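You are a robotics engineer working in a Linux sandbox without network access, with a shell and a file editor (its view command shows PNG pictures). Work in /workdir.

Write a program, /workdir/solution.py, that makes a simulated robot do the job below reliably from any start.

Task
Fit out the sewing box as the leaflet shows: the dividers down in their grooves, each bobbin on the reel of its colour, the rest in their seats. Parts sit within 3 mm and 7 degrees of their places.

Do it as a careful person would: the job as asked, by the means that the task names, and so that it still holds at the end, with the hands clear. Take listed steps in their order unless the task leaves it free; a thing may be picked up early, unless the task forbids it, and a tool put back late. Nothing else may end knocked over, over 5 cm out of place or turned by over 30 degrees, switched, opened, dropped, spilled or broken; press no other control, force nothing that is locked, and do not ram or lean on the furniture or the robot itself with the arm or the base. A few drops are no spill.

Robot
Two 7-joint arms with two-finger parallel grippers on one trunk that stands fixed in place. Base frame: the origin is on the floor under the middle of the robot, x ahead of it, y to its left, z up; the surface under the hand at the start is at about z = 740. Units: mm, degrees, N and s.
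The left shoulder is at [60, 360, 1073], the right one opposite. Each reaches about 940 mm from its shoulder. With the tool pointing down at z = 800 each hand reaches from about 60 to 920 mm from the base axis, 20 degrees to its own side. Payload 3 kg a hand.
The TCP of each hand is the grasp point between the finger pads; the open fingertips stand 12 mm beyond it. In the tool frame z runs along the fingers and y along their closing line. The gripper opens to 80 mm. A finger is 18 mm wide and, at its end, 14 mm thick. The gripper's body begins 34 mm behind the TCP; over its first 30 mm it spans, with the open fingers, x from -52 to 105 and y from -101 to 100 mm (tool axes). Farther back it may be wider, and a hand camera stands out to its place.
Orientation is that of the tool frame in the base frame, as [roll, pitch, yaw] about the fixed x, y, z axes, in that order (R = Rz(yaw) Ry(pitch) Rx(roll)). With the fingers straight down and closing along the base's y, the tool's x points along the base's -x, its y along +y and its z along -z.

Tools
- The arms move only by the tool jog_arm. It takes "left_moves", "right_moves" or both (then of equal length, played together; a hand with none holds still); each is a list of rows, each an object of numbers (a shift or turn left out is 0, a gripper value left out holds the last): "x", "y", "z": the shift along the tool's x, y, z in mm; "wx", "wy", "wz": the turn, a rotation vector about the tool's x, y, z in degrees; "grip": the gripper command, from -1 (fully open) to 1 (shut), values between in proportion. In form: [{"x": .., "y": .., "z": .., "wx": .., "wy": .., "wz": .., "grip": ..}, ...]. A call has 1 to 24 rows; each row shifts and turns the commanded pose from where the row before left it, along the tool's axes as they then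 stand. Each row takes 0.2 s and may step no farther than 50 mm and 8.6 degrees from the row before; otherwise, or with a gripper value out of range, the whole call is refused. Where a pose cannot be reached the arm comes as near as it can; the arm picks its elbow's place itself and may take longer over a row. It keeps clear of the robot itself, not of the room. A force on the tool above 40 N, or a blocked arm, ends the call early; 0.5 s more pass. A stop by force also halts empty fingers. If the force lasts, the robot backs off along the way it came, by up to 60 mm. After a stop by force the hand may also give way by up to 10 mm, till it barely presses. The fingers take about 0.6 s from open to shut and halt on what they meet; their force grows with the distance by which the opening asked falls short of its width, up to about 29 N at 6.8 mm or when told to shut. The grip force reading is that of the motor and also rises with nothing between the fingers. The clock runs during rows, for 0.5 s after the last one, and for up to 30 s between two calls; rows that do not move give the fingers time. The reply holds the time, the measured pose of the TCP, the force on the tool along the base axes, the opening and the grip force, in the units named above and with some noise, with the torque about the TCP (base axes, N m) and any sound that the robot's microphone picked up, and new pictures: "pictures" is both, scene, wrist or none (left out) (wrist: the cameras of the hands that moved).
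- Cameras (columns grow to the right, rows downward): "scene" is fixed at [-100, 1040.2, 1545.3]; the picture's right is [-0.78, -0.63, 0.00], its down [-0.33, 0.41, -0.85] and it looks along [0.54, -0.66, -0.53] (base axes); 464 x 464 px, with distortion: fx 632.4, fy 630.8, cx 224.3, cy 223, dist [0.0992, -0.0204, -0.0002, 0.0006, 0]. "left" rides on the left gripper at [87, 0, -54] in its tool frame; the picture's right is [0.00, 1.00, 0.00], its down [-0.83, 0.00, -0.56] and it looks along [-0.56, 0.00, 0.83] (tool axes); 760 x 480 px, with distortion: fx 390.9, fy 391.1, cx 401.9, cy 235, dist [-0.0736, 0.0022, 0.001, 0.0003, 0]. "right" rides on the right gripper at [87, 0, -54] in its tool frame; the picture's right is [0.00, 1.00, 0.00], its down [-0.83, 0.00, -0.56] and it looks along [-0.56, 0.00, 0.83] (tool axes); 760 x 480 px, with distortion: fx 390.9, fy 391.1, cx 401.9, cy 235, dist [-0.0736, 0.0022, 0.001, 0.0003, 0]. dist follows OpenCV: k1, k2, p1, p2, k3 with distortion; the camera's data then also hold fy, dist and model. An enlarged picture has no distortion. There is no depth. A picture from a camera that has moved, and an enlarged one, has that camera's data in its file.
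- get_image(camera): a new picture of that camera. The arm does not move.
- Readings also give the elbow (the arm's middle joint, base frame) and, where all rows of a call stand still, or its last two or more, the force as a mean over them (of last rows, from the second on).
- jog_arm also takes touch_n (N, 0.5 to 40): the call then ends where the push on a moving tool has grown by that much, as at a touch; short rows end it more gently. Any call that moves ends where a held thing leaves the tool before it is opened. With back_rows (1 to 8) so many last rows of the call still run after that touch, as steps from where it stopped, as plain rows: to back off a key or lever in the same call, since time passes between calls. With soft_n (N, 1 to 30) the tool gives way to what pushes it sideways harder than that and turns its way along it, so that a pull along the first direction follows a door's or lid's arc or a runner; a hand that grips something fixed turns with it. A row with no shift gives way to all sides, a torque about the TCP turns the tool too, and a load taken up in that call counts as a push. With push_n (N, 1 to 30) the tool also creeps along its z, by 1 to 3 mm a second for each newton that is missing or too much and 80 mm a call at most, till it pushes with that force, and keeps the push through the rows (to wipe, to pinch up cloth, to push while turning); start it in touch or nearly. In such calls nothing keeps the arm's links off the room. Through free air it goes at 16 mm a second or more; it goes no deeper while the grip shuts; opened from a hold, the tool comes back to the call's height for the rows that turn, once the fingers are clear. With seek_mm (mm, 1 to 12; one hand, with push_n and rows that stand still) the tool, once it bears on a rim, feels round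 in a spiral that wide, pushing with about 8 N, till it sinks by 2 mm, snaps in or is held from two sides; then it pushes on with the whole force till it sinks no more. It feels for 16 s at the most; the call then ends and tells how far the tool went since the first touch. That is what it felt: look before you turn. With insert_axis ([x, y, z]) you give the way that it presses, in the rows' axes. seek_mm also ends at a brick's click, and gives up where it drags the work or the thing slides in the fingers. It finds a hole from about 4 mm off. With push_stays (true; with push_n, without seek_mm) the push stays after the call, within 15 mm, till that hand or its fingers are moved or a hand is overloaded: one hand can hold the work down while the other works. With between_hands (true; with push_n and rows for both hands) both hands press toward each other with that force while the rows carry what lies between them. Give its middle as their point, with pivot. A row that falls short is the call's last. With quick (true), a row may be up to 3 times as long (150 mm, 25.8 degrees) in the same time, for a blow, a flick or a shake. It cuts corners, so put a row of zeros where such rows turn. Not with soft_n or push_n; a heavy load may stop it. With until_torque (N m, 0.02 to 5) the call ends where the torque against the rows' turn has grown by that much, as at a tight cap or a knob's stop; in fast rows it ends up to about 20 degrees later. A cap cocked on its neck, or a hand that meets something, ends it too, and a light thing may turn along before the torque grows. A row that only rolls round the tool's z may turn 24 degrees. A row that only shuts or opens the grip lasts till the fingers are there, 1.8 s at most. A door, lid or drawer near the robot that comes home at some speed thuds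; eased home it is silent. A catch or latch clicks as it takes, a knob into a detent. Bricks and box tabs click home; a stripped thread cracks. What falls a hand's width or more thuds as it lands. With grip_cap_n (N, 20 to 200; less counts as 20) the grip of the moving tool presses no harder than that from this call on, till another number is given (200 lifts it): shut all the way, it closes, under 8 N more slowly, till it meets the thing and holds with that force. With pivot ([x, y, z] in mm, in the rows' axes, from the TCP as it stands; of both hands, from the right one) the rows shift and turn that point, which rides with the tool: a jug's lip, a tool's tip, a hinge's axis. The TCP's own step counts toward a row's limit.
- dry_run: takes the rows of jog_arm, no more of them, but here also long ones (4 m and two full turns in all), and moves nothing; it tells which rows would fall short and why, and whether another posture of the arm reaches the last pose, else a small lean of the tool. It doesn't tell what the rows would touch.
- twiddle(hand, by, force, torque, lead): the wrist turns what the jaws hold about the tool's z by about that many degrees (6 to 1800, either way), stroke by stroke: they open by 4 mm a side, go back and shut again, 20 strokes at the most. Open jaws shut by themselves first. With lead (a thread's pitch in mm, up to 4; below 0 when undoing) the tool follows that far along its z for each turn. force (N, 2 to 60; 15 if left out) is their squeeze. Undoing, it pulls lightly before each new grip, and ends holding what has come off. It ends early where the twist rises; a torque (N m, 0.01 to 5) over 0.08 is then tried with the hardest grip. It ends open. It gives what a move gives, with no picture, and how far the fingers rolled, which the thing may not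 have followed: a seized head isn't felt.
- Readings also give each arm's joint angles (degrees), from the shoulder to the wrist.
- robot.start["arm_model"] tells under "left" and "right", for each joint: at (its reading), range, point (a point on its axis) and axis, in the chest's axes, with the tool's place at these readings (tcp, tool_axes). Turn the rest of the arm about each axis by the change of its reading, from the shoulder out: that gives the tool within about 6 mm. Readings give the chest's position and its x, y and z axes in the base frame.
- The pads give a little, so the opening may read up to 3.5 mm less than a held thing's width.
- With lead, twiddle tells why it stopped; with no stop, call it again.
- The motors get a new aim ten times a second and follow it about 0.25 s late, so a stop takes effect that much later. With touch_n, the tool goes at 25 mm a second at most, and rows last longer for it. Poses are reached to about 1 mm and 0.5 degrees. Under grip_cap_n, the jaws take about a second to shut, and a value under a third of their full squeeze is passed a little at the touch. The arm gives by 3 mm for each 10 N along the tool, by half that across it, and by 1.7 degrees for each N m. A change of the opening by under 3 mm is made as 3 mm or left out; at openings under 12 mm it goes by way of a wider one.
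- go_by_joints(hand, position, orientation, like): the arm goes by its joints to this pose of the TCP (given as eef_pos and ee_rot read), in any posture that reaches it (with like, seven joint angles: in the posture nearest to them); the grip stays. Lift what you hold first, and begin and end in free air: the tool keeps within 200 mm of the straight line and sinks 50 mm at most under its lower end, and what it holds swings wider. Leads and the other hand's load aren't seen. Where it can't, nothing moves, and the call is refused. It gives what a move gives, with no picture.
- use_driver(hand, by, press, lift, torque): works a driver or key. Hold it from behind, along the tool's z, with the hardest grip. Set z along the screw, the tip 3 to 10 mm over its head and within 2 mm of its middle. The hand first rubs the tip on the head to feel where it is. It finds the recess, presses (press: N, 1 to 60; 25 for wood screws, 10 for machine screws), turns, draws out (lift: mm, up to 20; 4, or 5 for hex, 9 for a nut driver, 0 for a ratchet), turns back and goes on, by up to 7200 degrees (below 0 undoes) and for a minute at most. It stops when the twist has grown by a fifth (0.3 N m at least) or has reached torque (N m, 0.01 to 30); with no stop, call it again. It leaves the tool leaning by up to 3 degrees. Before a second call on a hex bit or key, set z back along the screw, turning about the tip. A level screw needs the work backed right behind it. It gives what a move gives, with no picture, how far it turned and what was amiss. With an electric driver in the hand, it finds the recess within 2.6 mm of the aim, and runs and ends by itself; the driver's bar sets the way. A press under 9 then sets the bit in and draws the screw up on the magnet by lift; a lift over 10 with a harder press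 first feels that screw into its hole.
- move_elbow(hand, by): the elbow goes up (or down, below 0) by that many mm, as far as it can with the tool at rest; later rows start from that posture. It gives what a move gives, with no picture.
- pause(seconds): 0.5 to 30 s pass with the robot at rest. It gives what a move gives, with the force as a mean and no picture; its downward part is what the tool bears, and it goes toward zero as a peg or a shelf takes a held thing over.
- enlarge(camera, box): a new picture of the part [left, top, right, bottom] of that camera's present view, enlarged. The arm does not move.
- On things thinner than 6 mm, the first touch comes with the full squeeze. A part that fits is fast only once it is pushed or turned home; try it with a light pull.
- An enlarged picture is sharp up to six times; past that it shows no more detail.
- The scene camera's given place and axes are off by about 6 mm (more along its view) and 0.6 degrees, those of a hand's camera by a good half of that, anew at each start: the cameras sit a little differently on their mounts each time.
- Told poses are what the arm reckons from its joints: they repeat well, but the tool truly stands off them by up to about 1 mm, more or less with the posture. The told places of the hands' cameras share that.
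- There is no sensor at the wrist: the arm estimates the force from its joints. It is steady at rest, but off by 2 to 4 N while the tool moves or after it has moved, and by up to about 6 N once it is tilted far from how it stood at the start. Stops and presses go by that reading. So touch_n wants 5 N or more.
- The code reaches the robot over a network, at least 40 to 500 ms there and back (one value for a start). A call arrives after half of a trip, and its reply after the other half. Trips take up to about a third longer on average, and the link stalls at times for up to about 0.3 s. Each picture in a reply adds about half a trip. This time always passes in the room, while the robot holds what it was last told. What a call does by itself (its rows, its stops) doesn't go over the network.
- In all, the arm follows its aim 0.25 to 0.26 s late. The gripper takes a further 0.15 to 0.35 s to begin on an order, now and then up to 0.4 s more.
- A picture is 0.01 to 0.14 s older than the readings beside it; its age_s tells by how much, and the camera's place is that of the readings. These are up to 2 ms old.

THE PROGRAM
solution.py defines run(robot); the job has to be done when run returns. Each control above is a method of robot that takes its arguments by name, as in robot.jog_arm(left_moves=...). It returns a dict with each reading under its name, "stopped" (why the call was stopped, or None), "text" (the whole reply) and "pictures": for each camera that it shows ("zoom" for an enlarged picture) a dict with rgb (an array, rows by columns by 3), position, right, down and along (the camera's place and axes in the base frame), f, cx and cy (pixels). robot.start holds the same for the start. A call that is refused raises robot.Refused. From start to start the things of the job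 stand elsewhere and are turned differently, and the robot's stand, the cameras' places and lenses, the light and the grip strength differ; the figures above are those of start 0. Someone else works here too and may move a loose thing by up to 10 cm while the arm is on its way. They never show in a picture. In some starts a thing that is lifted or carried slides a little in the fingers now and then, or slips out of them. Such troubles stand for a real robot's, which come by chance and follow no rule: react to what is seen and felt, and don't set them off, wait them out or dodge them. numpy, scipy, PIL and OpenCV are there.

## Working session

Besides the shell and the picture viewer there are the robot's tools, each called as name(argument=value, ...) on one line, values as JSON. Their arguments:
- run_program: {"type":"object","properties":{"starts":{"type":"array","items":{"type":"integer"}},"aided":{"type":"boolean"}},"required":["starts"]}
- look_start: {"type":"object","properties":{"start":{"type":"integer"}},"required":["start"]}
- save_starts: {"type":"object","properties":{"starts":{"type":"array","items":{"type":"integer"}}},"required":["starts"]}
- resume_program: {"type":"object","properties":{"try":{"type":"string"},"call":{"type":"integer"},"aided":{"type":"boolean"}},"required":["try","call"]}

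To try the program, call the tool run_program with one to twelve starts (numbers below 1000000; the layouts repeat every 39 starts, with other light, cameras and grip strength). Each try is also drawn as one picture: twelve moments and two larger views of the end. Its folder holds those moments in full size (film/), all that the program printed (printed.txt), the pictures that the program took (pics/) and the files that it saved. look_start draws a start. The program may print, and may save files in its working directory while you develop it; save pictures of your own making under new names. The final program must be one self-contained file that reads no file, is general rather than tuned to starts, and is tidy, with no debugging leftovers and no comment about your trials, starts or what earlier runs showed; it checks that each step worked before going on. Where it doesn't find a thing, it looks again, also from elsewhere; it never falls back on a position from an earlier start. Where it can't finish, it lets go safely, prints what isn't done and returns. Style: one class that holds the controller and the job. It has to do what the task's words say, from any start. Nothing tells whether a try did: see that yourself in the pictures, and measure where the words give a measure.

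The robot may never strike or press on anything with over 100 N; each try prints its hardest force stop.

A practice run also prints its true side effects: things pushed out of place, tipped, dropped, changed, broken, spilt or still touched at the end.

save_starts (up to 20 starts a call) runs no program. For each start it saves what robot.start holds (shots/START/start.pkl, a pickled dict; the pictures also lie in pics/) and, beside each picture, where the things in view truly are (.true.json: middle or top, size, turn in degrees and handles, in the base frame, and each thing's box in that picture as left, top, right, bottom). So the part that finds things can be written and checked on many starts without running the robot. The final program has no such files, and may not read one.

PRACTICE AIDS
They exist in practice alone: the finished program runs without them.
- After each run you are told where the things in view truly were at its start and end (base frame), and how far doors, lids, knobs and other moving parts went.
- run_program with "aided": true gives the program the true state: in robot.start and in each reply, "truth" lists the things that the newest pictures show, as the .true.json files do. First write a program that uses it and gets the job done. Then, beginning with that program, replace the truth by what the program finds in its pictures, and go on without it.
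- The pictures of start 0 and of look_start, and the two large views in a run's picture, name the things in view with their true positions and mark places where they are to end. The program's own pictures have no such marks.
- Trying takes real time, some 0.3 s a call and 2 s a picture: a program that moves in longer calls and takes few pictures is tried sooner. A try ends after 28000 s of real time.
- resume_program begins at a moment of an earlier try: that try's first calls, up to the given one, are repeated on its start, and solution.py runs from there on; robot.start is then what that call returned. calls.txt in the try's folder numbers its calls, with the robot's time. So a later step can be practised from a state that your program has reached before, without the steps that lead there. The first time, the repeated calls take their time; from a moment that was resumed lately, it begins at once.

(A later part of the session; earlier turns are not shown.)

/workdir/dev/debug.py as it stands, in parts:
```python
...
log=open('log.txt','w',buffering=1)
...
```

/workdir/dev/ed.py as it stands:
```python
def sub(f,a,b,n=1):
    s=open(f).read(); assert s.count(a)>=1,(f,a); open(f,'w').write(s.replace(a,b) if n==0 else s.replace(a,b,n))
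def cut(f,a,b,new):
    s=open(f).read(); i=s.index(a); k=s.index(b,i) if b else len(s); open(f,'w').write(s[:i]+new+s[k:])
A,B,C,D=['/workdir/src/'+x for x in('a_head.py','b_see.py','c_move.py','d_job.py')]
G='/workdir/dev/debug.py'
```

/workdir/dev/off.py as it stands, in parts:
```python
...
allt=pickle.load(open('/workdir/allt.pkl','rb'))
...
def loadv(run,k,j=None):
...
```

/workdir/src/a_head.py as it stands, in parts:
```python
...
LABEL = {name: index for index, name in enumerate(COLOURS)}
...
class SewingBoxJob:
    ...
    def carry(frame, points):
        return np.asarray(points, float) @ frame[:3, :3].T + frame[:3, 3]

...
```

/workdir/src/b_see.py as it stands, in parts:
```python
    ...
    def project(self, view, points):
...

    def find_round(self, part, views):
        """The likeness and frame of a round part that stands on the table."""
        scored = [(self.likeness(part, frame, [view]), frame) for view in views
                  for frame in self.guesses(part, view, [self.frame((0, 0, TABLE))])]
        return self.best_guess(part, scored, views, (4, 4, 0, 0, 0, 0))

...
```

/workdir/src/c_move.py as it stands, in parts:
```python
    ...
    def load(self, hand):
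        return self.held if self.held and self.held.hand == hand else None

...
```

run_program(starts=[14,5,3,34,35,38,8,13], aided=true)

```text
start 14: the program ran to its end; ended at 724 s after 257 calls; force stops 0; side effects: none; picture: runs/028_start14/film.png
truly, at the start (base frame, mm): sewing box middle [695.0, 200.0, 774.0], turned -82.0 degrees; long divider middle [662.0, 470.0, 759.0], turned -23.0 degrees; short divider middle [648.0, 437.0, 759.0], turned -23.0 degrees; short divider middle [634.0, 404.0, 759.0], turned -23.0 degrees; red cotton reel middle [509.0, 196.0, 760.0], turned 135.0 degrees; red bobbin middle [525.0, 119.0, 746.0], turned 77.0 degrees; yellow cotton reel middle [618.0, -163.0, 760.0], turned -158.0 degrees; yellow bobbin middle [734.0, -16.0, 746.0], turned -135.0 degrees; green cotton reel middle [555.0, -141.0, 760.0], turned -146.0 degrees; green bobbin middle [489.0, -159.0, 746.0], turned -87.0 degrees; blue cotton reel middle [927.0, -141.0, 760.0], turned 43.0 degrees; blue bobbin middle [780.0, -152.0, 746.0], turned 165.0 degrees; purple cotton reel middle [718.0, -106.0, 760.0], turned -89.0 degrees; purple bobbin middle [580.0, -33.0, 746.0], turned 49.0 degrees; needle tube middle [516.0, -254.0, 772.0], turned 125.0 degrees; round tape measure middle [837.0, -84.0, 750.0], turned -115.0 degrees
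truly, at the end (base frame, mm): sewing box middle [695.0, 200.0, 774.0], turned -82.0 degrees; long divider middle [696.0, 200.0, 765.0], turned -82.0 degrees; short divider middle [689.0, 244.0, 765.0], turned 8.0 degrees; short divider middle [702.0, 155.0, 765.0], turned 8.0 degrees; red cotton reel middle [720.0, 313.0, 772.0], turned 89.0 degrees; red bobbin middle [720.0, 313.0, 798.0], turned 105.0 degrees; yellow cotton reel middle [726.0, 272.0, 772.0], turned 175.0 degrees; yellow bobbin middle [726.0, 273.0, 798.0], turned -101.0 degrees; green cotton reel middle [733.0, 225.0, 772.0], turned -159.0 degrees; green bobbin middle [732.0, 225.0, 798.0], turned -48.0 degrees; blue cotton reel middle [744.0, 138.0, 772.0], turned 21.0 degrees; blue bobbin middle [745.0, 138.0, 798.0], turned -177.0 degrees; purple cotton reel middle [750.0, 97.0, 772.0], turned 29.0 degrees; purple bobbin middle [750.0, 97.0, 798.0], turned 66.0 degrees; needle tube middle [738.0, 185.0, 784.0], turned 143.0 degrees; round tape measure middle [645.0, 281.0, 762.0], turned -122.0 degrees
#18 survey [695.26 199.89 740.3    0.     0.   -82.03] ['blue reel']
#107 set_down
#170 set_down
#236 set_down
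The box is fitted out.
#257 end 723.4 cpu 35

start 5: the program ran to its end; ended at 717 s after 197 calls; force stops 1, the hardest at 40 N; side effects: none; picture: runs/028_start5/film.png
truly, at the start (base frame, mm): sewing box middle [504.0, 205.0, 774.0], turned -86.0 degrees; long divider middle [678.0, 480.0, 759.0], turned -13.0 degrees; short divider middle [670.0, 445.0, 759.0], turned -13.0 degrees; short divider middle [662.0, 410.0, 759.0], turned -13.0 degrees; red cotton reel middle [611.0, -71.0, 760.0], turned 34.0 degrees; red bobbin middle [584.0, -217.0, 746.0], turned -93.0 degrees; yellow cotton reel middle [795.0, -36.0, 760.0], turned -155.0 degrees; yellow bobbin middle [784.0, 254.0, 746.0], turned 43.0 degrees; green cotton reel middle [454.0, -9.0, 760.0], turned 54.0 degrees; green bobbin middle [646.0, -9.0, 746.0], turned 40.0 degrees; blue cotton reel middle [546.0, -8.0, 760.0], turned 123.0 degrees; blue bobbin middle [892.0, -96.0, 746.0], turned -158.0 degrees; purple cotton reel middle [819.0, 26.0, 760.0], turned 1.0 degrees; purple bobbin middle [790.0, -185.0, 746.0], turned 119.0 degrees; needle tube middle [704.0, -176.0, 772.0], turned 4.0 degrees; round tape measure middle [868.0, -204.0, 750.0], turned -17.0 degrees
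truly, at the end (base frame, mm): sewing box middle [490.0, 316.0, 774.0], turned -86.0 degrees; long divider middle [347.0, 225.0, 752.0], turned -80.0 degrees; short divider middle [333.0, 274.0, 764.0], turned 12.0 degrees; short divider middle [662.0, 410.0, 759.0], turned -13.0 degrees; red cotton reel middle [611.0, -71.0, 760.0], turned 34.0 degrees; red bobbin middle [584.0, -217.0, 746.0], turned -93.0 degrees; yellow cotton reel middle [795.0, -36.0, 760.0], turned -155.0 degrees; yellow bobbin middle [784.0, 254.0, 746.0], turned 43.0 degrees; green cotton reel middle [454.0, -9.0, 760.0], turned 54.0 degrees; green bobbin middle [646.0, -9.0, 746.0], turned 40.0 degrees; blue cotton reel middle [546.0, -8.0, 760.0], turned 123.0 degrees; blue bobbin middle [892.0, -96.0, 746.0], turned -158.0 degrees; purple cotton reel middle [819.0, 26.0, 760.0], turned 1.0 degrees; purple bobbin middle [790.0, -185.0, 746.0], turned 119.0 degrees; needle tube middle [704.0, -176.0, 772.0], turned 4.0 degrees; round tape measure middle [868.0, -204.0, 750.0], turned -17.0 degrees
#18 survey [503.36 205.44 739.64   0.     0.   -85.4 ] []
#37 SLID first short divider [0.4 0.3 4. ] 7
#40 insert failed
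#46   ! row 4 (left hand): the held thing left the tool; the command 
first short divider: it slipped out of the fingers
#51 drag
#54   ! row 4 (left hand): the force on the tool passed its limit at 
#59 drag
#67 drag
#75 drag
#83 drag
#91 drag
#99 drag
#107 drag
#115 drag
first short divider: the fingers did not get hold of it
#139 SLID first short divider [-8.3 -0.5 -1. ] 0
#139 hold unsure first short divider
#144 SLID first short divider [-9.6 -0.5  0.1] 0
#152 insert failed
#155 SLID first short divider [-9.8 -0.2  0.4] 0
#158 insert failed
#164 SLID first short divider [-9.9 -0.6  0.4] 0
#168 insert failed
#171 SLID first short divider [-10.4  -0.2   0. ] 1
#177 insert failed
#183 SLID first short divider [-11.   -0.    0.2] 0
#188 insert failed
#188 set_down
first short divider: the left hand did not get through: it fell short
first short divider: the left hand did not get through: it fell short
first short divider: the left hand did not get through: it fell short
first short divider: the left hand did not get through: it fell short
#196 first short divider False 594 s
the left hand did not get through: it fell short
Not done: first short divider, second short divider, red reel, yellow reel, green reel, blue reel, purple reel, red bobbin, yellow bobbin, green bobbin, blue bobbin, purple bobbin, thimble, needle tube, pincushion, tape measure
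#197 end 716.9 cpu 97

start 3: the program ran to its end; ended at 662 s after 238 calls; force stops 0; side effects: none; picture: runs/028_start3/film.png
truly, at the start (base frame, mm): sewing box middle [452.0, 262.0, 774.0], turned 23.0 degrees; long divider middle [527.0, 519.0, 759.0], turned -6.0 degrees; short divider middle [523.0, 483.0, 759.0], turned -6.0 degrees; short divider middle [520.0, 448.0, 759.0], turned -6.0 degrees; red cotton reel middle [705.0, 44.0, 760.0], turned 142.0 degrees; red bobbin middle [451.0, -139.0, 746.0], turned -144.0 degrees; yellow cotton reel middle [703.0, 273.0, 760.0], turned -173.0 degrees; yellow bobbin middle [407.0, 52.0, 746.0], turned 129.0 degrees; green cotton reel middle [509.0, 46.0, 760.0], turned 49.0 degrees; green bobbin middle [500.0, -90.0, 746.0], turned -9.0 degrees; blue cotton reel middle [698.0, -111.0, 760.0], turned 144.0 degrees; blue bobbin middle [353.0, 2.0, 746.0], turned 122.0 degrees; purple cotton reel middle [613.0, 68.0, 760.0], turned -130.0 degrees; purple bobbin middle [731.0, 169.0, 746.0], turned 63.0 degrees; needle tube middle [744.0, -156.0, 772.0], turned 19.0 degrees; round tape measure middle [311.0, 81.0, 750.0], turned 153.0 degrees
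truly, at the end (base frame, mm): sewing box middle [452.0, 262.0, 774.0], turned 23.0 degrees; long divider middle [452.0, 262.0, 765.0], turned 23.0 degrees; short divider middle [411.0, 245.0, 765.0], turned -67.0 degrees; short divider middle [493.0, 280.0, 765.0], turned -67.0 degrees; red cotton reel middle [336.0, 257.0, 772.0], turned 179.0 degrees; red bobbin middle [336.0, 256.0, 798.0], turned -117.0 degrees; yellow cotton reel middle [374.0, 273.0, 772.0], turned -155.0 degrees; yellow bobbin middle [374.0, 273.0, 798.0], turned 153.0 degrees; green cotton reel middle [419.0, 292.0, 772.0], turned 82.0 degrees; green bobbin middle [418.0, 291.0, 798.0], turned 29.0 degrees; blue cotton reel middle [499.0, 326.0, 772.0], turned -43.0 degrees; blue bobbin middle [499.0, 325.0, 798.0], turned 165.0 degrees; purple cotton reel middle [538.0, 342.0, 772.0], turned -92.0 degrees; purple bobbin middle [537.0, 342.0, 798.0], turned 81.0 degrees; needle tube middle [457.0, 308.0, 784.0], turned 56.0 degrees; round tape measure middle [386.0, 193.0, 762.0], turned -83.0 degrees
#18 survey [451.87 261.77 739.62   0.     0.    22.94] []
#27 insert failed
red bobbin: it is not where it was
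yellow bobbin: it is not where it was
thimble: it is not where it was
The box is fitted out.
#238 end 662.2 cpu 31

start 34: the program ran to its end; ended at 562 s after 216 calls; force stops 0; side effects: none; picture: runs/028_start34/film.png
truly, at the start (base frame, mm): sewing box middle [515.0, 288.0, 774.0], turned -128.0 degrees; long divider middle [609.0, 587.0, 759.0], turned -9.0 degrees; short divider middle [604.0, 551.0, 759.0], turned -9.0 degrees; short divider middle [599.0, 516.0, 759.0], turned -9.0 degrees; red cotton reel middle [842.0, 13.0, 760.0], turned 106.0 degrees; red bobbin middle [744.0, 463.0, 746.0], turned 26.0 degrees; yellow cotton reel middle [751.0, 187.0, 760.0], turned 75.0 degrees; yellow bobbin middle [673.0, 49.0, 746.0], turned 8.0 degrees; green cotton reel middle [703.0, 97.0, 760.0], turned 170.0 degrees; green bobbin middle [542.0, 85.0, 746.0], turned -127.0 degrees; blue cotton reel middle [592.0, 63.0, 760.0], turned -111.0 degrees; blue bobbin middle [522.0, -36.0, 746.0], turned 51.0 degrees; purple cotton reel middle [673.0, -52.0, 760.0], turned -157.0 degrees; purple bobbin middle [740.0, 275.0, 746.0], turned 147.0 degrees; needle tube middle [307.0, 4.0, 772.0], turned 118.0 degrees; round tape measure middle [404.0, -1.0, 750.0], turned -111.0 degrees
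truly, at the end (base frame, mm): sewing box middle [516.0, 288.0, 774.0], turned -128.0 degrees; long divider middle [516.0, 288.0, 765.0], turned 52.0 degrees; short divider middle [543.0, 323.0, 765.0], turned -38.0 degrees; short divider middle [489.0, 253.0, 765.0], turned -38.0 degrees; red cotton reel middle [614.0, 349.0, 772.0], turned -27.0 degrees; red bobbin middle [614.0, 350.0, 798.0], turned 13.0 degrees; yellow cotton reel middle [589.0, 317.0, 772.0], turned 122.0 degrees; yellow bobbin middle [590.0, 317.0, 798.0], turned 35.0 degrees; green cotton reel middle [560.0, 279.0, 772.0], turned -138.0 degrees; green bobbin middle [560.0, 279.0, 798.0], turned -106.0 degrees; blue cotton reel middle [506.0, 210.0, 772.0], turned -44.0 degrees; blue bobbin middle [505.0, 210.0, 798.0], turned 73.0 degrees; purple cotton reel middle [481.0, 178.0, 772.0], turned -89.0 degrees; purple bobbin middle [480.0, 177.0, 798.0], turned 129.0 degrees; needle tube middle [534.0, 248.0, 784.0], turned -180.0 degrees; round tape measure middle [539.0, 381.0, 762.0], turned -135.0 degrees
#19 survey [ 515.63  288.81  739.95   -0.     -0.   -127.89] []
#62 hold unsure red reel
#62 set_down
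The box is fitted out.
#216 end 561.7 cpu 26

start 35: the program ran to its end; ended at 595 s after 214 calls; force stops 0; side effects: none; picture: runs/028_start35/film.png
truly, at the start (base frame, mm): sewing box middle [484.0, 261.0, 774.0], turned 81.0 degrees; long divider middle [675.0, 521.0, 759.0], turned 3.0 degrees; short divider middle [676.0, 485.0, 759.0], turned 3.0 degrees; short divider middle [678.0, 449.0, 759.0], turned 3.0 degrees; red cotton reel middle [518.0, -245.0, 760.0], turned 120.0 degrees; red bobbin middle [620.0, 307.0, 746.0], turned -103.0 degrees; yellow cotton reel middle [343.0, 84.0, 760.0], turned -165.0 degrees; yellow bobbin middle [477.0, -92.0, 746.0], turned -121.0 degrees; green cotton reel middle [462.0, 31.0, 760.0], turned 44.0 degrees; green bobbin middle [422.0, -106.0, 746.0], turned 144.0 degrees; blue cotton reel middle [312.0, 161.0, 760.0], turned 67.0 degrees; blue bobbin middle [724.0, -114.0, 746.0], turned -101.0 degrees; purple cotton reel middle [627.0, 54.0, 760.0], turned 5.0 degrees; purple bobbin middle [534.0, 27.0, 746.0], turned -138.0 degrees; needle tube middle [620.0, -174.0, 772.0], turned 56.0 degrees; round tape measure middle [637.0, -42.0, 750.0], turned -23.0 degrees
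truly, at the end (base frame, mm): sewing box middle [484.0, 260.0, 774.0], turned 81.0 degrees; long divider middle [484.0, 260.0, 765.0], turned -99.0 degrees; short divider middle [476.0, 216.0, 765.0], turned 171.0 degrees; short divider middle [491.0, 305.0, 765.0], turned 171.0 degrees; yellow cotton reel middle [434.0, 199.0, 772.0], turned 161.0 degrees; green cotton reel middle [441.0, 247.0, 772.0], turned 4.0 degrees; green bobbin middle [442.0, 247.0, 798.0], turned 180.0 degrees; blue cotton reel middle [455.0, 334.0, 772.0], turned 173.0 degrees; blue bobbin middle [456.0, 335.0, 798.0], turned -50.0 degrees; purple cotton reel middle [462.0, 374.0, 772.0], turned 100.0 degrees; purple bobbin middle [462.0, 374.0, 798.0], turned -103.0 degrees; needle tube middle [447.0, 287.0, 784.0], turned 122.0 degrees; round tape measure middle [507.0, 168.0, 762.0], turned 33.0 degrees; tomato pincushion middle [522.0, 254.0, 774.0], turned -70.0 degrees; steel thimble middle [537.0, 341.0, 764.0], turned 27.0 degrees; felt carrot middle [413.0, -469.0, 798.0], turned -90.0 degrees
#19 survey [483.78 260.41 739.74   0.     0.    80.6 ] []
yellow reel: it is not where it was
#211 sits False thimble inspect
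The box is fitted out.
#214 end 595.0 cpu 26

start 38: the program ran to its end; ended at 648 s after 224 calls; force stops 0; side effects: none; picture: runs/028_start38/film.png
truly, at the start (base frame, mm): sewing box middle [548.0, 141.0, 774.0], turned -144.0 degrees; long divider middle [570.0, 460.0, 759.0], turned -4.0 degrees; short divider middle [567.0, 424.0, 759.0], turned -4.0 degrees; short divider middle [565.0, 388.0, 759.0], turned -4.0 degrees; red cotton reel middle [853.0, -134.0, 760.0], turned -151.0 degrees; red bobbin middle [537.0, -90.0, 746.0], turned 83.0 degrees; yellow cotton reel middle [695.0, -294.0, 760.0], turned 156.0 degrees; yellow bobbin middle [613.0, -44.0, 746.0], turned -168.0 degrees; green cotton reel middle [753.0, -200.0, 760.0], turned 115.0 degrees; green bobbin middle [884.0, -189.0, 746.0], turned -155.0 degrees; blue cotton reel middle [752.0, -10.0, 760.0], turned 34.0 degrees; blue bobbin middle [739.0, -141.0, 746.0], turned 49.0 degrees; purple cotton reel middle [418.0, -77.0, 760.0], turned -19.0 degrees; purple bobbin middle [785.0, 189.0, 746.0], turned -91.0 degrees; needle tube middle [658.0, -59.0, 772.0], turned 153.0 degrees; round tape measure middle [580.0, -235.0, 750.0], turned 111.0 degrees
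truly, at the end (base frame, mm): sewing box middle [548.0, 141.0, 774.0], turned -144.0 degrees; long divider middle [548.0, 140.0, 765.0], turned 36.0 degrees; short divider middle [511.0, 114.0, 765.0], turned -54.0 degrees; short divider middle [584.0, 167.0, 765.0], turned -54.0 degrees; red cotton reel middle [660.0, 172.0, 772.0], turned -114.0 degrees; red bobbin middle [659.0, 172.0, 798.0], turned 104.0 degrees; yellow cotton reel middle [627.0, 148.0, 772.0], turned -173.0 degrees; yellow bobbin middle [626.0, 148.0, 798.0], turned -37.0 degrees; green cotton reel middle [588.0, 119.0, 772.0], turned 146.0 degrees; green bobbin middle [587.0, 120.0, 798.0], turned 56.0 degrees; blue cotton reel middle [516.0, 69.0, 772.0], turned 45.0 degrees; blue bobbin middle [517.0, 69.0, 798.0], turned 109.0 degrees; purple cotton reel middle [483.0, 44.0, 772.0], turned 52.0 degrees; purple bobbin middle [483.0, 45.0, 798.0], turned -130.0 degrees; needle tube middle [554.0, 96.0, 784.0], turned 178.0 degrees; round tape measure middle [597.0, 223.0, 762.0], turned 12.0 degrees
#18 survey [ 548.74  140.72  740.24   -0.     -0.   -144.14] []
#204 SLID tape measure [-0.7  0.4  6.3] 0
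#204 hold unsure tape measure
#204 set_down
The box is fitted out.
#224 end 647.5 cpu 27

start 8: the program ran to its end; ended at 770 s after 251 calls; force stops 0; side effects: none; picture: runs/028_start8/film.png
truly, at the start (base frame, mm): sewing box middle [654.0, 260.0, 774.0], turned 174.0 degrees; long divider middle [705.0, 494.0, 759.0], turned 28.0 degrees; short divider middle [722.0, 462.0, 759.0], turned 28.0 degrees; short divider middle [739.0, 430.0, 759.0], turned 28.0 degrees; red cotton reel middle [474.0, 150.0, 760.0], turned -171.0 degrees; red bobbin middle [672.0, 31.0, 746.0], turned 7.0 degrees; yellow cotton reel middle [914.0, -152.0, 760.0], turned -149.0 degrees; yellow bobbin middle [602.0, 101.0, 746.0], turned -80.0 degrees; green cotton reel middle [617.0, 25.0, 760.0], turned -37.0 degrees; green bobbin middle [629.0, -32.0, 746.0], turned -41.0 degrees; blue cotton reel middle [788.0, -88.0, 760.0], turned -121.0 degrees; blue bobbin middle [475.0, 52.0, 746.0], turned -147.0 degrees; purple cotton reel middle [455.0, -91.0, 760.0], turned 107.0 degrees; purple bobbin middle [567.0, -19.0, 746.0], turned 141.0 degrees; needle tube middle [789.0, -2.0, 772.0], turned 48.0 degrees; round tape measure middle [780.0, 112.0, 750.0], turned 107.0 degrees
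truly, at the end (base frame, mm): sewing box middle [654.0, 260.0, 774.0], turned 174.0 degrees; long divider middle [654.0, 260.0, 765.0], turned -6.0 degrees; short divider middle [609.0, 264.0, 765.0], turned -96.0 degrees; short divider middle [699.0, 256.0, 765.0], turned -96.0 degrees; red cotton reel middle [759.0, 210.0, 772.0], turned -161.0 degrees; red bobbin middle [758.0, 210.0, 798.0], turned 26.0 degrees; yellow cotton reel middle [718.0, 213.0, 772.0], turned -126.0 degrees; yellow bobbin middle [602.0, 101.0, 746.0], turned -80.0 degrees; green cotton reel middle [670.0, 219.0, 772.0], turned -23.0 degrees; green bobbin middle [670.0, 218.0, 798.0], turned -27.0 degrees; blue cotton reel middle [582.0, 227.0, 772.0], turned -140.0 degrees; blue bobbin middle [583.0, 227.0, 798.0], turned -122.0 degrees; purple cotton reel middle [542.0, 231.0, 772.0], turned 141.0 degrees; purple bobbin middle [542.0, 231.0, 798.0], turned 94.0 degrees; needle tube middle [630.0, 223.0, 784.0], turned -127.0 degrees; round tape measure middle [745.0, 289.0, 762.0], turned 2.0 degrees
#19 survey [654.17 260.1  739.86   0.     0.   174.46] []
#71 set_down
blue reel: it is not where it was
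yellow bobbin: it is not where it was
#146 sits True yellow bobbin find_again
#174   ! row 9 (left hand): the held thing left the tool; the command 
purple bobbin: it slipped out of the fingers
#218 set_down
#248 sits False yellow bobbin inspect
#251 sits False yellow bobbin inspect
Not done: yellow bobbin
#251 end 769.3 cpu 28

start 13: the program ran to its end; ended at 683 s after 252 calls; force stops 0; side effects: none; picture: runs/028_start13/film.png
truly, at the start (base frame, mm): sewing box middle [598.0, 205.0, 774.0], turned -170.0 degrees; long divider middle [652.0, 492.0, 759.0], turned 5.0 degrees; short divider middle [655.0, 456.0, 759.0], turned 5.0 degrees; short divider middle [658.0, 420.0, 759.0], turned 5.0 degrees; red cotton reel middle [745.0, -107.0, 760.0], turned -108.0 degrees; red bobbin middle [578.0, 32.0, 746.0], turned -29.0 degrees; yellow cotton reel middle [357.0, -129.0, 760.0], turned -104.0 degrees; yellow bobbin middle [609.0, -15.0, 746.0], turned 69.0 degrees; green cotton reel middle [704.0, 45.0, 760.0], turned -53.0 degrees; green bobbin middle [347.0, -57.0, 746.0], turned 167.0 degrees; blue cotton reel middle [628.0, 38.0, 760.0], turned 146.0 degrees; blue bobbin middle [359.0, 98.0, 746.0], turned -54.0 degrees; purple cotton reel middle [735.0, -255.0, 760.0], turned -1.0 degrees; purple bobbin middle [647.0, -124.0, 746.0], turned -158.0 degrees; needle tube middle [833.0, -248.0, 772.0], turned 128.0 degrees; round tape measure middle [560.0, -74.0, 750.0], turned 99.0 degrees
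truly, at the end (base frame, mm): sewing box middle [598.0, 204.0, 774.0], turned -170.0 degrees; long divider middle [598.0, 205.0, 765.0], turned 10.0 degrees; short divider middle [554.0, 196.0, 765.0], turned -80.0 degrees; short divider middle [642.0, 212.0, 765.0], turned -80.0 degrees; red cotton reel middle [712.0, 184.0, 772.0], turned -87.0 degrees; red bobbin middle [712.0, 185.0, 798.0], turned -14.0 degrees; yellow cotton reel middle [672.0, 177.0, 772.0], turned -48.0 degrees; yellow bobbin middle [672.0, 177.0, 798.0], turned 85.0 degrees; green cotton reel middle [625.0, 168.0, 772.0], turned -33.0 degrees; green bobbin middle [625.0, 169.0, 798.0], turned -153.0 degrees; blue cotton reel middle [539.0, 153.0, 772.0], turned 172.0 degrees; blue bobbin middle [539.0, 153.0, 798.0], turned -38.0 degrees; purple cotton reel middle [498.0, 146.0, 772.0], turned -6.0 degrees; purple bobbin middle [498.0, 145.0, 798.0], turned -143.0 degrees; needle tube middle [584.0, 161.0, 784.0], turned 173.0 degrees; round tape measure middle [678.0, 258.0, 762.0], turned 19.0 degrees
#18 survey [ 598.28  204.25  740.03   -0.     -0.   -169.76] []
#52 insert failed
#58 hold unsure second short divider
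#71 set_down
#196   ! row 13 (right hand): the held thing left the tool; the comma ['heard: thud']
needle tube: it slipped out of the fingers
#208 set_down
The box is fitted out.
#252 end 683.2 cpu 32
```

```bash
cd /workdir; sed -n '/===== first short/,/#60 /p' runs/028_start5/log.txt | cut -c1-200 | grep -v "align \(find_fallen\|sits\)"
```

```text
===== first short divider 31
#32 t126.3 l n15  p[628.8, 453.6, 890.4] r[-179.9, 0.2, 166.4] F[0.1, 0.5, -1.9] T[0.0, 0.05, -0.06] w59.9  
      align pinpoint [-1.95 -0.41  0.    0.    0.    0.63] 1.0
      take first short divider left [649.99 449.4  770.   -12.87   0.     0.  ] 18.0
#33 t129.4 l n8  p[650.0, 449.3, 814.8] r[179.7, -0.1, 167.0] F[-0.2, 1.5, 0.0] T[-0.28, 0.07, -0.11] w18.2  
#34 t133.0 l n14 {'touch_n': 8} p[650.2, 449.5, 770.7] r[179.7, -0.1, 167.0] F[-1.3, -2.0, 1.7] T[0.21, -0.07, 0.02] w18.2  
#35 t134.4 l n1  p[650.2, 449.5, 770.8] r[-179.9, 0.3, 166.9] F[-1.1, -1.0, 1.3] T[0.1, -0.06, -0.03] w3.2  
#36 t135.6 l n2  p[649.8, 448.8, 815.3] r[-179.9, 0.2, 166.9] F[0.0, 0.1, -3.3] T[-0.03, 0.14, -0.18] w3.2  
#37 t139.2 l n14  p[480.7, 248.1, 847.9] r[-179.9, 0.0, -175.3] F[-0.5, -1.3, -1.9] T[0.14, -0.06, -0.15] w3.2  
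      true [0.36 0.34 3.99] 7
    SLID first short divider [0.4 0.3 4. ] 7
      align check_held [ 0.    0.38 -0.   -0.   -0.   -0.43] 0.71
      align check_held [-0.02  0.04  0.   -0.   -0.   -0.04] 0.87
      fit True [-0.62  0.42  0.   -0.   -0.   -0.47]
      align check_box [ 0.13 -0.22  0.    0.    0.    0.03] 0.8
#38 t140.6 l n2  p[479.8, 247.9, 805.7] r[179.9, 0.4, -175.7] F[0.5, 0.6, -0.5] T[0.08, 0.07, 0.02] w3.2  
#39 t145.5 l n21  p[480.0, 247.5, 798.5] r[179.9, 0.4, -175.6] F[-0.1, 0.9, 0.4] T[-0.06, 0.0, 0.0] w3.2  
#40 t148.2 l n13 {'touch_n': 8} p[479.7, 248.1, 785.0] r[-180.0, 0.6, -175.7] F[-1.0, 1.8, 1.3] T[0.0, -0.03, 0.01] w3.2 row 10 (left hand): touch 
      insert False from [   0.19    0.4    29.3    -0.15    0.16 -179.84] to [   0.02    0.4     8.67    0.01    0.47 -179.84]
    insert failed
#41 t151.0 l n10  p[472.7, 338.2, 831.1] r[179.9, -0.6, -175.6] F[-1.2, 1.9, -6.0] T[0.16, 0.13, -0.03] w3.4  
#42 t156.4 l n23 {'touch_n': 12} p[472.9, 338.6, 790.1] r[-179.7, -0.2, -175.5] F[-1.8, 1.4, -3.5] T[-0.17, -0.01, -0.09] w3.2 row 23 (left hand): touch 
#43 t157.8 l n1  p[472.6, 338.5, 789.3] r[-179.7, -0.2, -175.5] F[-1.3, 1.2, -0.5] T[-0.16, -0.09, -0.08] w12.2  
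#44 t159.0 l n2  p[472.4, 337.9, 801.1] r[179.6, 0.1, -175.5] F[-0.2, -0.8, -1.1] T[0.06, -0.03, -0.07] w12.2  
#45 t160.3 l n1  p[472.4, 338.0, 801.0] r[179.6, 0.2, -175.5] F[-0.3, -0.8, -1.4] T[0.1, -0.06, -0.06] w2.9  
      squared -1.3
#46 t161.8 l n10  p[474.0, 323.3, 854.0] r[179.5, 0.2, -175.5] F[-1.4, 1.3, -0.8] T[-0.12, -0.21, -0.11] w0.0 row 4 (left hand): the held thing left the tool; the commanded pose is now the measured on
      ! row 4 (left hand): the held thing left the tool; the command 
#47 t163.3 l n1  p[474.0, 323.4, 853.7] r[179.6, 0.1, -175.5] F[-2.9, 1.0, -0.6] T[-0.04, -0.36, -0.19] w12.1  
#48 t164.8 l n4  p[473.8, 323.4, 924.1] r[179.6, 0.1, -175.5] F[-0.2, 1.6, -1.7] T[-0.09, 0.02, -0.08] w12.1  
#49 t169.2 l n15  p[445.2, 262.3, 995.3] r[179.8, -9.1, -115.1] F[-0.3, 0.1, -1.8] T[-0.13, 0.13, -0.19] w79.7  
#50 t173.1 l n15  p[407.2, 329.7, 996.1] r[-180.0, -9.2, 175.0] F[0.5, 1.1, -1.0] T[-0.17, 0.06, -0.18] w79.7  
#51 t177.1 l n15  p[456.9, 388.8, 996.0] r[179.8, -8.9, 105.1] F[-1.9, -0.6, -2.2] T[0.2, -0.14, -0.13] w79.7  
      sits first short divider False 3 find_again | 0.26 0.06 0.58
    found first short divider [488. 355. 764.] tilt 0 true [489.0, 355.0, 765.0] 0
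    drag
#52 t187.4 l n11  p[488.5, 356.1, 808.1] r[179.9, -0.1, 90.1] F[-1.4, -1.6, -1.2] T[0.25, -0.16, -0.09] w0.0  
#53 t191.1 l n23 {'touch_n': 7} p[489.4, 355.7, 790.1] r[180.0, -0.1, 90.1] F[0.2, 2.6, 0.2] T[-0.21, 0.09, 0.0] w0.0 row 15 (left hand): touch 
#54 t192.6 l n9 {'push_n': 7} p[486.7, 362.0, 790.7] r[179.9, 0.1, 90.0] F[0.0, -1.4, 0.6] T[0.23, 0.02, -0.09] w0.0 row 4 (left hand): the force on the tool passed its limit at 40 N (the readings are
      ! row 4 (left hand): the force on the tool passed its limit at 
#55 t194.0 l n3  p[487.1, 362.1, 840.3] r[179.9, 0.1, 90.1] F[0.3, -0.5, -2.1] T[0.1, 0.07, -0.11] w0.0  
#56 t200.2 l n24  p[464.5, 292.5, 995.7] r[179.8, -9.0, -110.6] F[-2.2, 1.1, -3.7] T[-0.1, -0.13, 0.0] w79.9  
#57 t201.6 l n3  p[464.5, 292.5, 995.6] r[179.8, -9.0, -110.6] F[-2.1, 1.1, -3.7] T[-0.1, -0.13, 0.0] w79.9  
#58 t205.5 l n15  p[421.6, 356.7, 995.0] r[-179.8, -8.7, 179.6] F[0.2, -1.8, -0.8] T[0.24, -0.07, -0.13] w79.9  
#59 t209.4 l n15  p[466.2, 418.6, 995.4] r[-180.0, -9.0, 109.4] F[-0.1, 1.0, -0.9] T[0.03, 0.05, -0.19] w79.9  
      sits first short divider False 3 find_again | 0.24 0.04 0.67
    found first short divider [489. 356. 764.] tilt 0 true [489.0, 356.0, 765.0] 0
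    drag
#60 t219.9 l n12  p[489.4, 355.8, 808.3] r[179.9, 0.1, 90.0] F[0.1, -0.7, -2.1] T[0.11, 0.02, -0.04] w0.0  
```

View /workdir/runs/028_start5/film.png

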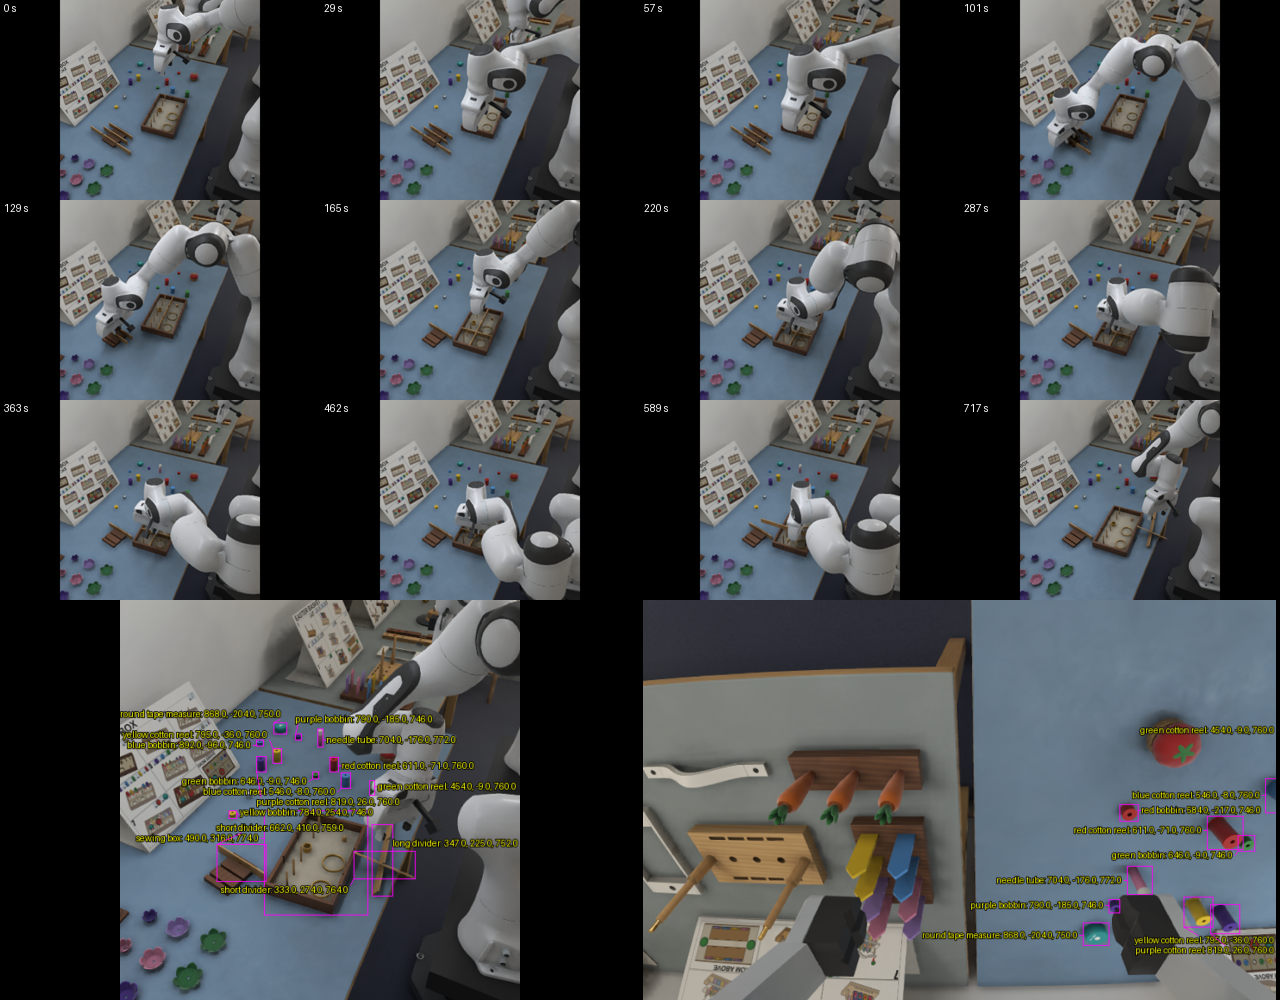

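```bash
cd /workdir; sed -n '/^#188/,$p' runs/028_start5/log.txt | cut -c1-190 | grep -v "align \(find_fallen\|sits\)"; grep -H -B8 "insert False" runs/02[4-8]*/log.txt | grep -v start5/ | grep "insert False\|true \[" | cut -c1-190; grep -h "squared" runs/0[12]*/log.txt | tr -d '\n'
```

```text
#188 t694.5 l n13 {'touch_n': 8} p[466.0, 359.7, 784.4] r[-179.9, 0.6, -176.2] F[0.2, -1.6, 1.3] T[0.29, 0.06, -0.09] w3.2 row 9 (left hand): touch 
      insert False from [  -0.11   -0.11   28.84    0.16    0.16 -179.87] to [   0.36   -0.34    8.92    0.16    0.94 -179.87]
    insert failed
    set_down
#189 t701.3 l n21  p[330.8, 299.4, 788.7] r[158.6, -0.1, 105.1] F[-1.3, -1.5, -1.3] T[0.27, -0.14, 0.06] w3.2  
#190 t705.2 l n23 {'touch_n': 7} p[331.1, 299.7, 769.7] r[158.5, -0.2, 105.1] F[-0.8, -1.2, 1.1] T[0.22, -0.12, 0.05] w3.2 row 16 (left hand): touch 
#191 t706.4 l n1  p[331.1, 299.7, 769.7] r[158.5, -0.2, 105.1] F[-1.1, -1.2, 0.6] T[0.19, -0.12, 0.06] w12.2  
#192 t707.8 l n3  p[330.7, 299.8, 830.2] r[158.2, -0.3, 104.9] F[-1.2, -0.3, -0.2] T[0.09, -0.04, 0.01] w12.2  
#193 t710.9 l n24  p[319.6, 273.0, 888.5] r[165.8, -3.2, 150.8] F[0.4, -0.4, -0.3] T[0.11, 0.07, 0.04] w79.9  
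    found first short divider [340. 280. 753.] tilt 22 true [333.0, 274.0, 764.0] 51
#194 t712.3 l n19  p[319.0, 273.6, 888.5] r[166.0, -2.9, 151.6] F[0.7, -1.4, 0.8] T[0.27, 0.13, 0.0] w79.9  
    found first short divider [340. 280. 753.] tilt 22 true [333.0, 274.0, 764.0] 51
#195 t713.9 l n19  p[319.0, 273.5, 888.5] r[166.3, -2.5, 152.1] F[0.8, -2.4, 1.1] T[0.36, 0.17, 0.0] w79.9  
    found first short divider [340. 280. 753.] tilt 22 true [333.0, 274.0, 764.0] 51
#196 t715.4 l n19  p[318.2, 273.3, 888.4] r[166.3, -2.5, 153.1] F[0.7, -1.4, -0.8] T[0.29, 0.01, 0.0] w79.9  
    found first short divider [340. 280. 753.] tilt 22 true [333.0, 274.0, 764.0] 51
    first short divider False 594 s
#197 t716.9 l n20  p[319.4, 273.5, 888.4] r[166.3, -2.5, 153.6] F[-0.6, -1.0, -1.1] T[0.29, -0.08, 0.01] w79.9  
    end 716.9 cpu 97
runs/024_start2/log.txt-      true [-2.55 -0.58  2.8 ] 1
runs/024_start2/log.txt:      insert False from [-0.   -0.46 59.06 -0.25 -0.   64.83] to [-1.08 -0.11  3.76 -0.11  0.07 64.93]
runs/024_start2/log.txt-      true [-3.79 -0.71  3.28] 2
runs/024_start2/log.txt:      insert False from [ 0.39 -0.64 58.69 -0.13  0.19 65.17] to [-0.79 -0.33 37.39  0.14 -0.01 65.17]
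runs/024_start2/log.txt-      true [-3.28 -0.4   2.41] 5
runs/024_start2/log.txt:      insert False from [-0.47  0.14 58.97 -0.43  0.03 70.06] to [-1.77 -0.45 35.67 -0.43  0.03 70.06]
runs/026_start12/log.txt-      true [-0.75  0.24  0.4 ] 0
runs/026_start12/log.txt:      insert False from [  0.     0.13  28.77  -0.16  -0.16 179.99] to [  0.79  -0.    12.17   0.63  -0.16 179.99]
runs/026_start12/log.txt:      insert False from [ -0.11   0.39  28.7    0.16  -0.   179.85] to [   0.83    0.21   11.7    -0.79    0.16 -179.95]
runs/026_start12/log.txt-      true [-0.44  0.41 -0.07] 1
runs/026_start12/log.txt:      insert False from [ -0.5   -0.19  28.6    0.31   0.16 179.96] to [  0.4   -0.07  11.9    0.63   0.31 179.96]
runs/028_start13/log.txt-      true [ 0.29 -0.17 -0.56] 0
runs/028_start13/log.txt:      insert False from [ 0.16 -0.12 28.6   0.1   0.1  -0.1 ] to [-0.5  -0.23  2.34  0.5   0.1  -0.1 ]
runs/028_start3/log.txt-      true [-1.19 -0.49 -0.1 ] 0
runs/028_start3/log.txt:      insert False from [  0.11  -0.13  28.88  -0.16   0.16 179.9 ] to [ -0.28  -0.38  12.58  -0.31   0.16 179.9 ]
      squared -0.2      squared -0.2      squared 1.7      squared 0.6      squared 0.2      squared 0.4      squared -0.3      squared 2.0      squared 0.4      squared 0.8      squared 1.2      squared 0.9      squared 0.4      squared -0.2      squared 0.2      squared 0.6      squared -0.4      squared -0.4      squared -0.9      squared 0.8      squared -0.1      squared -0.9      squared 0.1      squared -0.1      squared -0.5      squared -0.7      squared -0.2      squared -0.2      squared 0.0      squared -0.5      squared -0.4      squared 0.2      squared -0.8      squared -0.7      squared -0.9      squared -0.3      squared 0.5      squared -0.5      squared -0.1      squared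 -0.4      squared -1.1      squared 0.8      squared -0.2      squared -0.4      squared -0.8      squared -0.4      squared 0.5      squared 0.2      squared -0.1      squared -0.2      squared -1.5      squared 0.5      squared -0.5      squared -0.5      squared -0.6      squared -0.5      squared 0.1      squared -0.3      squared -0.6      squared -0.2      squared 0.1      squared -1.3      squared -1.0      squared -1.6      squared 1.5      squared -1.3      squared 1.1
```

```bash
cd /workdir; sed -n '/===== yellow bobbin/,/===== green bobbin/p' runs/028_start8/log.txt | cut -c1-170; cat > dev/ss.py <<'EOF'
import re,sys,collections,numpy as np
D=collections.defaultdict(list)
for r in sys.argv[1:]:
    for l in open(r+'/log.txt'):
        m=re.match(r'\s+sits (.*) (True|False) (\d) (\w+) \| (\S+) (\S+) (\S+)',l)
        if m: D[m[1].split()[-1],m[4]].append((float(m[5])+float(m[6]),float(m[5]),float(m[6]),float(m[7]),r[-8:]))
for k in sorted(D):
    a=sorted(D[k],reverse=k[1]=='find_again');print(k,len(a),[f'{x[0]:.2f}({x[1]},{x[2]},{x[3]})' for x in a[:4]])
EOF
python3 dev/ss.py runs/027* runs/028*
```

```text
===== yellow bobbin 137
#138 t443.6 l n21  p[399.4, 518.5, 1050.8] r[179.9, -0.1, 179.9] F[1.1, -0.9, -0.6] T[-0.06, -0.01, 0.16] w26.6  
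#139 t449.3 r n24  p[787.1, -216.9, 885.7] r[179.7, -34.9, -35.7] F[-0.7, -1.7, 0.4] T[0.11, -0.07, 0.05] w36.1  
#140 t452.4 r n11  p[910.3, -152.9, 817.3] r[-179.7, -46.2, 9.8] F[-1.8, 0.0, -2.7] T[-0.2, -0.43, -0.04] w36.1  
#141 t454.1 r n1  p[910.3, -153.1, 817.4] r[-179.7, -46.3, 9.8] F[-1.7, 0.0, -2.4] T[-0.2, -0.41, -0.04] w42.1  
#142 t455.8 r n4  p[910.4, -154.2, 886.7] r[-179.7, -46.2, 9.8] F[-1.3, -1.8, -2.8] T[0.07, -0.49, -0.03] w42.1  
#143 t461.9 r n24  p[748.6, -142.3, 942.2] r[-179.8, -17.1, -144.9] F[-3.1, -1.5, -0.2] T[0.1, -0.3, 0.0] w80.0  
#144 t466.2 r n17  p[794.3, -91.1, 974.9] r[179.8, 0.4, 123.6] F[-2.1, -0.7, -2.4] T[0.01, -0.38, -0.09] w80.0  
#145 t470.3 r n15  p[815.6, -175.9, 974.5] r[179.9, 0.3, -166.3] F[-0.9, -0.3, -2.0] T[0.04, 0.04, 0.02] w80.0  
#146 t474.4 r n15  p[835.3, -262.2, 974.6] r[179.8, 0.5, -96.3] F[-1.8, -0.9, -0.7] T[0.03, -0.27, -0.17] w80.0  
      align sits [-0.08 -1.15  0.    0.    0.    0.  ] 0.57
      sits yellow bobbin True 3 find_again | 0.57 0.45 1.15
    sits True yellow bobbin find_again
    found yellow bobbin [ 915. -152.  746.] tilt 0 true [602.0, 101.0, 746.0] 0
===== green bobbin 146
('bobbin', 'find_again') 8 ['1.02(0.57,0.45,1.15)', '0.66(0.32,0.34,2.37)', '0.49(0.16,0.33,1.32)', '0.00(0.0,0.0,1.15)']
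('bobbin', 'fit') 39 ['0.84(0.53,0.31,0.46)', '0.86(0.55,0.31,0.47)', '0.91(0.53,0.38,0.27)', '0.92(0.55,0.37,0.59)']
('bobbin', 'inspect') 41 ['0.44(0.12,0.32,0.67)', '0.76(0.35,0.41,3.14)', '1.01(0.54,0.47,1.61)', '1.02(0.58,0.44,0.94)']
('divider', 'find_again') 11 ['0.40(0.31,0.09,0.67)', '0.35(0.27,0.08,0.62)', '0.34(0.28,0.06,0.23)', '0.33(0.28,0.05,0.24)']
('divider', 'fit') 25 ['1.03(0.82,0.21,0.45)', '1.17(0.89,0.28,0.92)', '1.27(0.89,0.38,1.12)', '1.29(0.91,0.38,0.06)']
('divider', 'inspect') 24 ['1.45(0.74,0.71,0.35)', '1.46(0.79,0.67,0.56)', '1.48(0.71,0.77,0.74)', '1.49(0.7,0.79,0.56)']
('measure', 'fit') 8 ['1.17(0.57,0.6,0.16)', '1.26(0.48,0.78,0.36)', '1.35(0.57,0.78,0.29)', '1.38(0.57,0.81,0.15)']
('measure', 'inspect') 8 ['1.39(0.53,0.86,0.35)', '1.44(0.61,0.83,1.19)', '1.46(0.64,0.82,0.11)', '1.46(0.65,0.81,0.31)']
('pincushion', 'fit') 8 ['0.86(0.42,0.44,0.67)', '0.92(0.53,0.39,0.62)', '1.01(0.52,0.49,0.45)', '1.02(0.43,0.59,0.12)']
('pincushion', 'inspect') 8 ['1.12(0.69,0.43,0.81)', '1.12(0.71,0.41,0.6)', '1.12(0.71,0.41,0.69)', '1.13(0.73,0.4,0.67)']
('reel', 'find_again') 3 ['0.43(0.43,0.0,0.99)', '0.29(0.29,0.0,1.0)', '0.05(0.05,0.0,0.09)']
('reel', 'fit') 40 ['1.20(0.73,0.47,0.71)', '1.26(0.7,0.56,0.97)', '1.28(0.65,0.63,0.55)', '1.36(0.63,0.73,0.2)']
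('reel', 'inspect') 40 ['1.01(0.64,0.37,0.52)', '1.09(0.61,0.48,0.39)', '1.15(0.6,0.55,0.36)', '1.18(0.52,0.66,0.77)']
('thimble', 'find_again') 1 ['0.47(0.54,-0.07,1.78)']
('thimble', 'fit') 8 ['1.00(1.0,0.0,0.09)', '1.00(1.0,0.0,0.26)', '1.00(1.0,0.0,0.56)', '1.00(1.0,-0.0,0.56)']
('thimble', 'inspect') 9 ['0.67(0.67,-0.0,1.2)', '0.80(0.8,0.0,0.97)', '0.82(0.82,0.0,0.62)', '0.84(0.84,0.0,1.52)']
('tube', 'find_again') 2 ['0.32(0.34,-0.02,0.74)', '0.22(0.32,-0.1,1.85)']
('tube', 'fit') 8 ['1.05(0.73,0.32,0.25)', '1.14(0.73,0.41,0.43)', '1.18(0.77,0.41,0.43)', '1.18(0.67,0.51,0.58)']
('tube', 'inspect') 8 ['0.94(0.63,0.31,0.18)', '0.95(0.64,0.31,0.87)', '0.97(0.7,0.27,0.78)', '1.09(0.72,0.37,0.69)']
```

```bash
cd /workdir; PYTHONPATH=dev python3 - <<'EOF'
from ed import *
sub(B,'''    def find_round(self, part, views):
''','''    def without_bigger(self, part, views):
        """The views with those bigger parts blanked out that share the part's colour."""
        views = [SimpleNamespace(**{**vars(view), "labels": view.labels.copy()}) for view in views]
        for view, other in product(views, self.parts):
            if other.frame is not None and other.middle[2] > part.middle[2] and part.colour in other.labels:
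                pixels = self.project(view, self.carry(other.frame, other.hull))
                outline = cv2.convexHull(np.rint(np.clip(pixels, -999, 1999)).astype(np.int32))
                cv2.fillConvexPoly(view.labels, outline, LABEL["table"])
                cv2.polylines(view.labels, [outline], True, LABEL["table"], 5)
        return views

    def find_round(self, part, views):
''')
EOF
cd dev; cat > t24.py <<'EOF'
from off import *
import re
def survey_views(run):
    s=sorted(glob.glob(f'/workdir/runs/{run}/s[0-9]*.pkl'))[0];st,table,room,clutter=pickle.load(open(s,'rb'))
    ks=sorted(int(f[-7:-4]) for f in glob.glob(f'/workdir/runs/{run}/v*.pkl'));ks=[k for k in ks if k<=int(s[-7:-4])]
    j,_=loadv(run,ks[-1]);j.mount=st['mount'];j.box=st['box']
    return j,[loadv(run,k,j)[1] for k in ks]
if __name__=='__main__':
  for run in sys.argv[1:]:
    run=run.split('/')[-1];j,vs=survey_views(run);vs=vs[:8];T=allt[int(run.split('start')[1])%39];out=[]
    for p in j.parts: p.frame=None
    for p in sorted(j.parts,key=lambda p:-p.middle[2]):
        if not p.round: continue
        sc,f=j.find_round(p,j.without_bigger(p,vs));p.frame=f if sc>.45 else None
        t=[v for k,v in (T.items() if isinstance(T,dict) else [(x['name'],x) for x in T]) if all(w in k for w in p.name.split())]
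        e=np.linalg.norm(f[:2,3]-np.array(t[0]['middle'] if 'middle' in t[0] else t[0]['centre'])[:2]) if t and f is not None else -1
        if sc<.65 or e>4: out.append(f'{p.name} {sc:.2f} e{e:.0f} {None if f is None else f[:2,3].round()}')
    print(run,out,flush=True)
EOF
python3 -c "
import pickle;a=pickle.load(open('/workdir/allt.pkl','rb'));print(str(a[0])[:400])"; python3 t24.py /workdir/runs/028* /workdir/runs/027* /workdir/runs/026* /workdir/runs/024*
```

```text
{'sewing box': {'name': 'sewing box', 'centre': [471.0, 194.0, 774.0], 'size': [280.0, 170.0, 68.0], 'yaw': -35.0, 'tilt': 0, 'foot_top_z': [740.0, 808.0], 'box': [642, -36, 820, 178]}, 'long divider': {'name': 'long divider', 'centre': [693.0, 483.0, 759.0], 'size': [269.0, 4.0, 26.0], 'yaw': 4.0, 'tilt': 0, 'foot_top_z': [746.0, 772.0]}, 'short divider[695.0, 447.0, 759.0]': {'name': 'short divi
028_start13 []
028_start14 ['blue reel 0.40 e148 [ 779. -151.]']
028_start3 []
028_start34 []
028_start35 []
028_start38 []
028_start5 []
028_start8 []
027_start17 []
026_start12 []
024_start2 []
```

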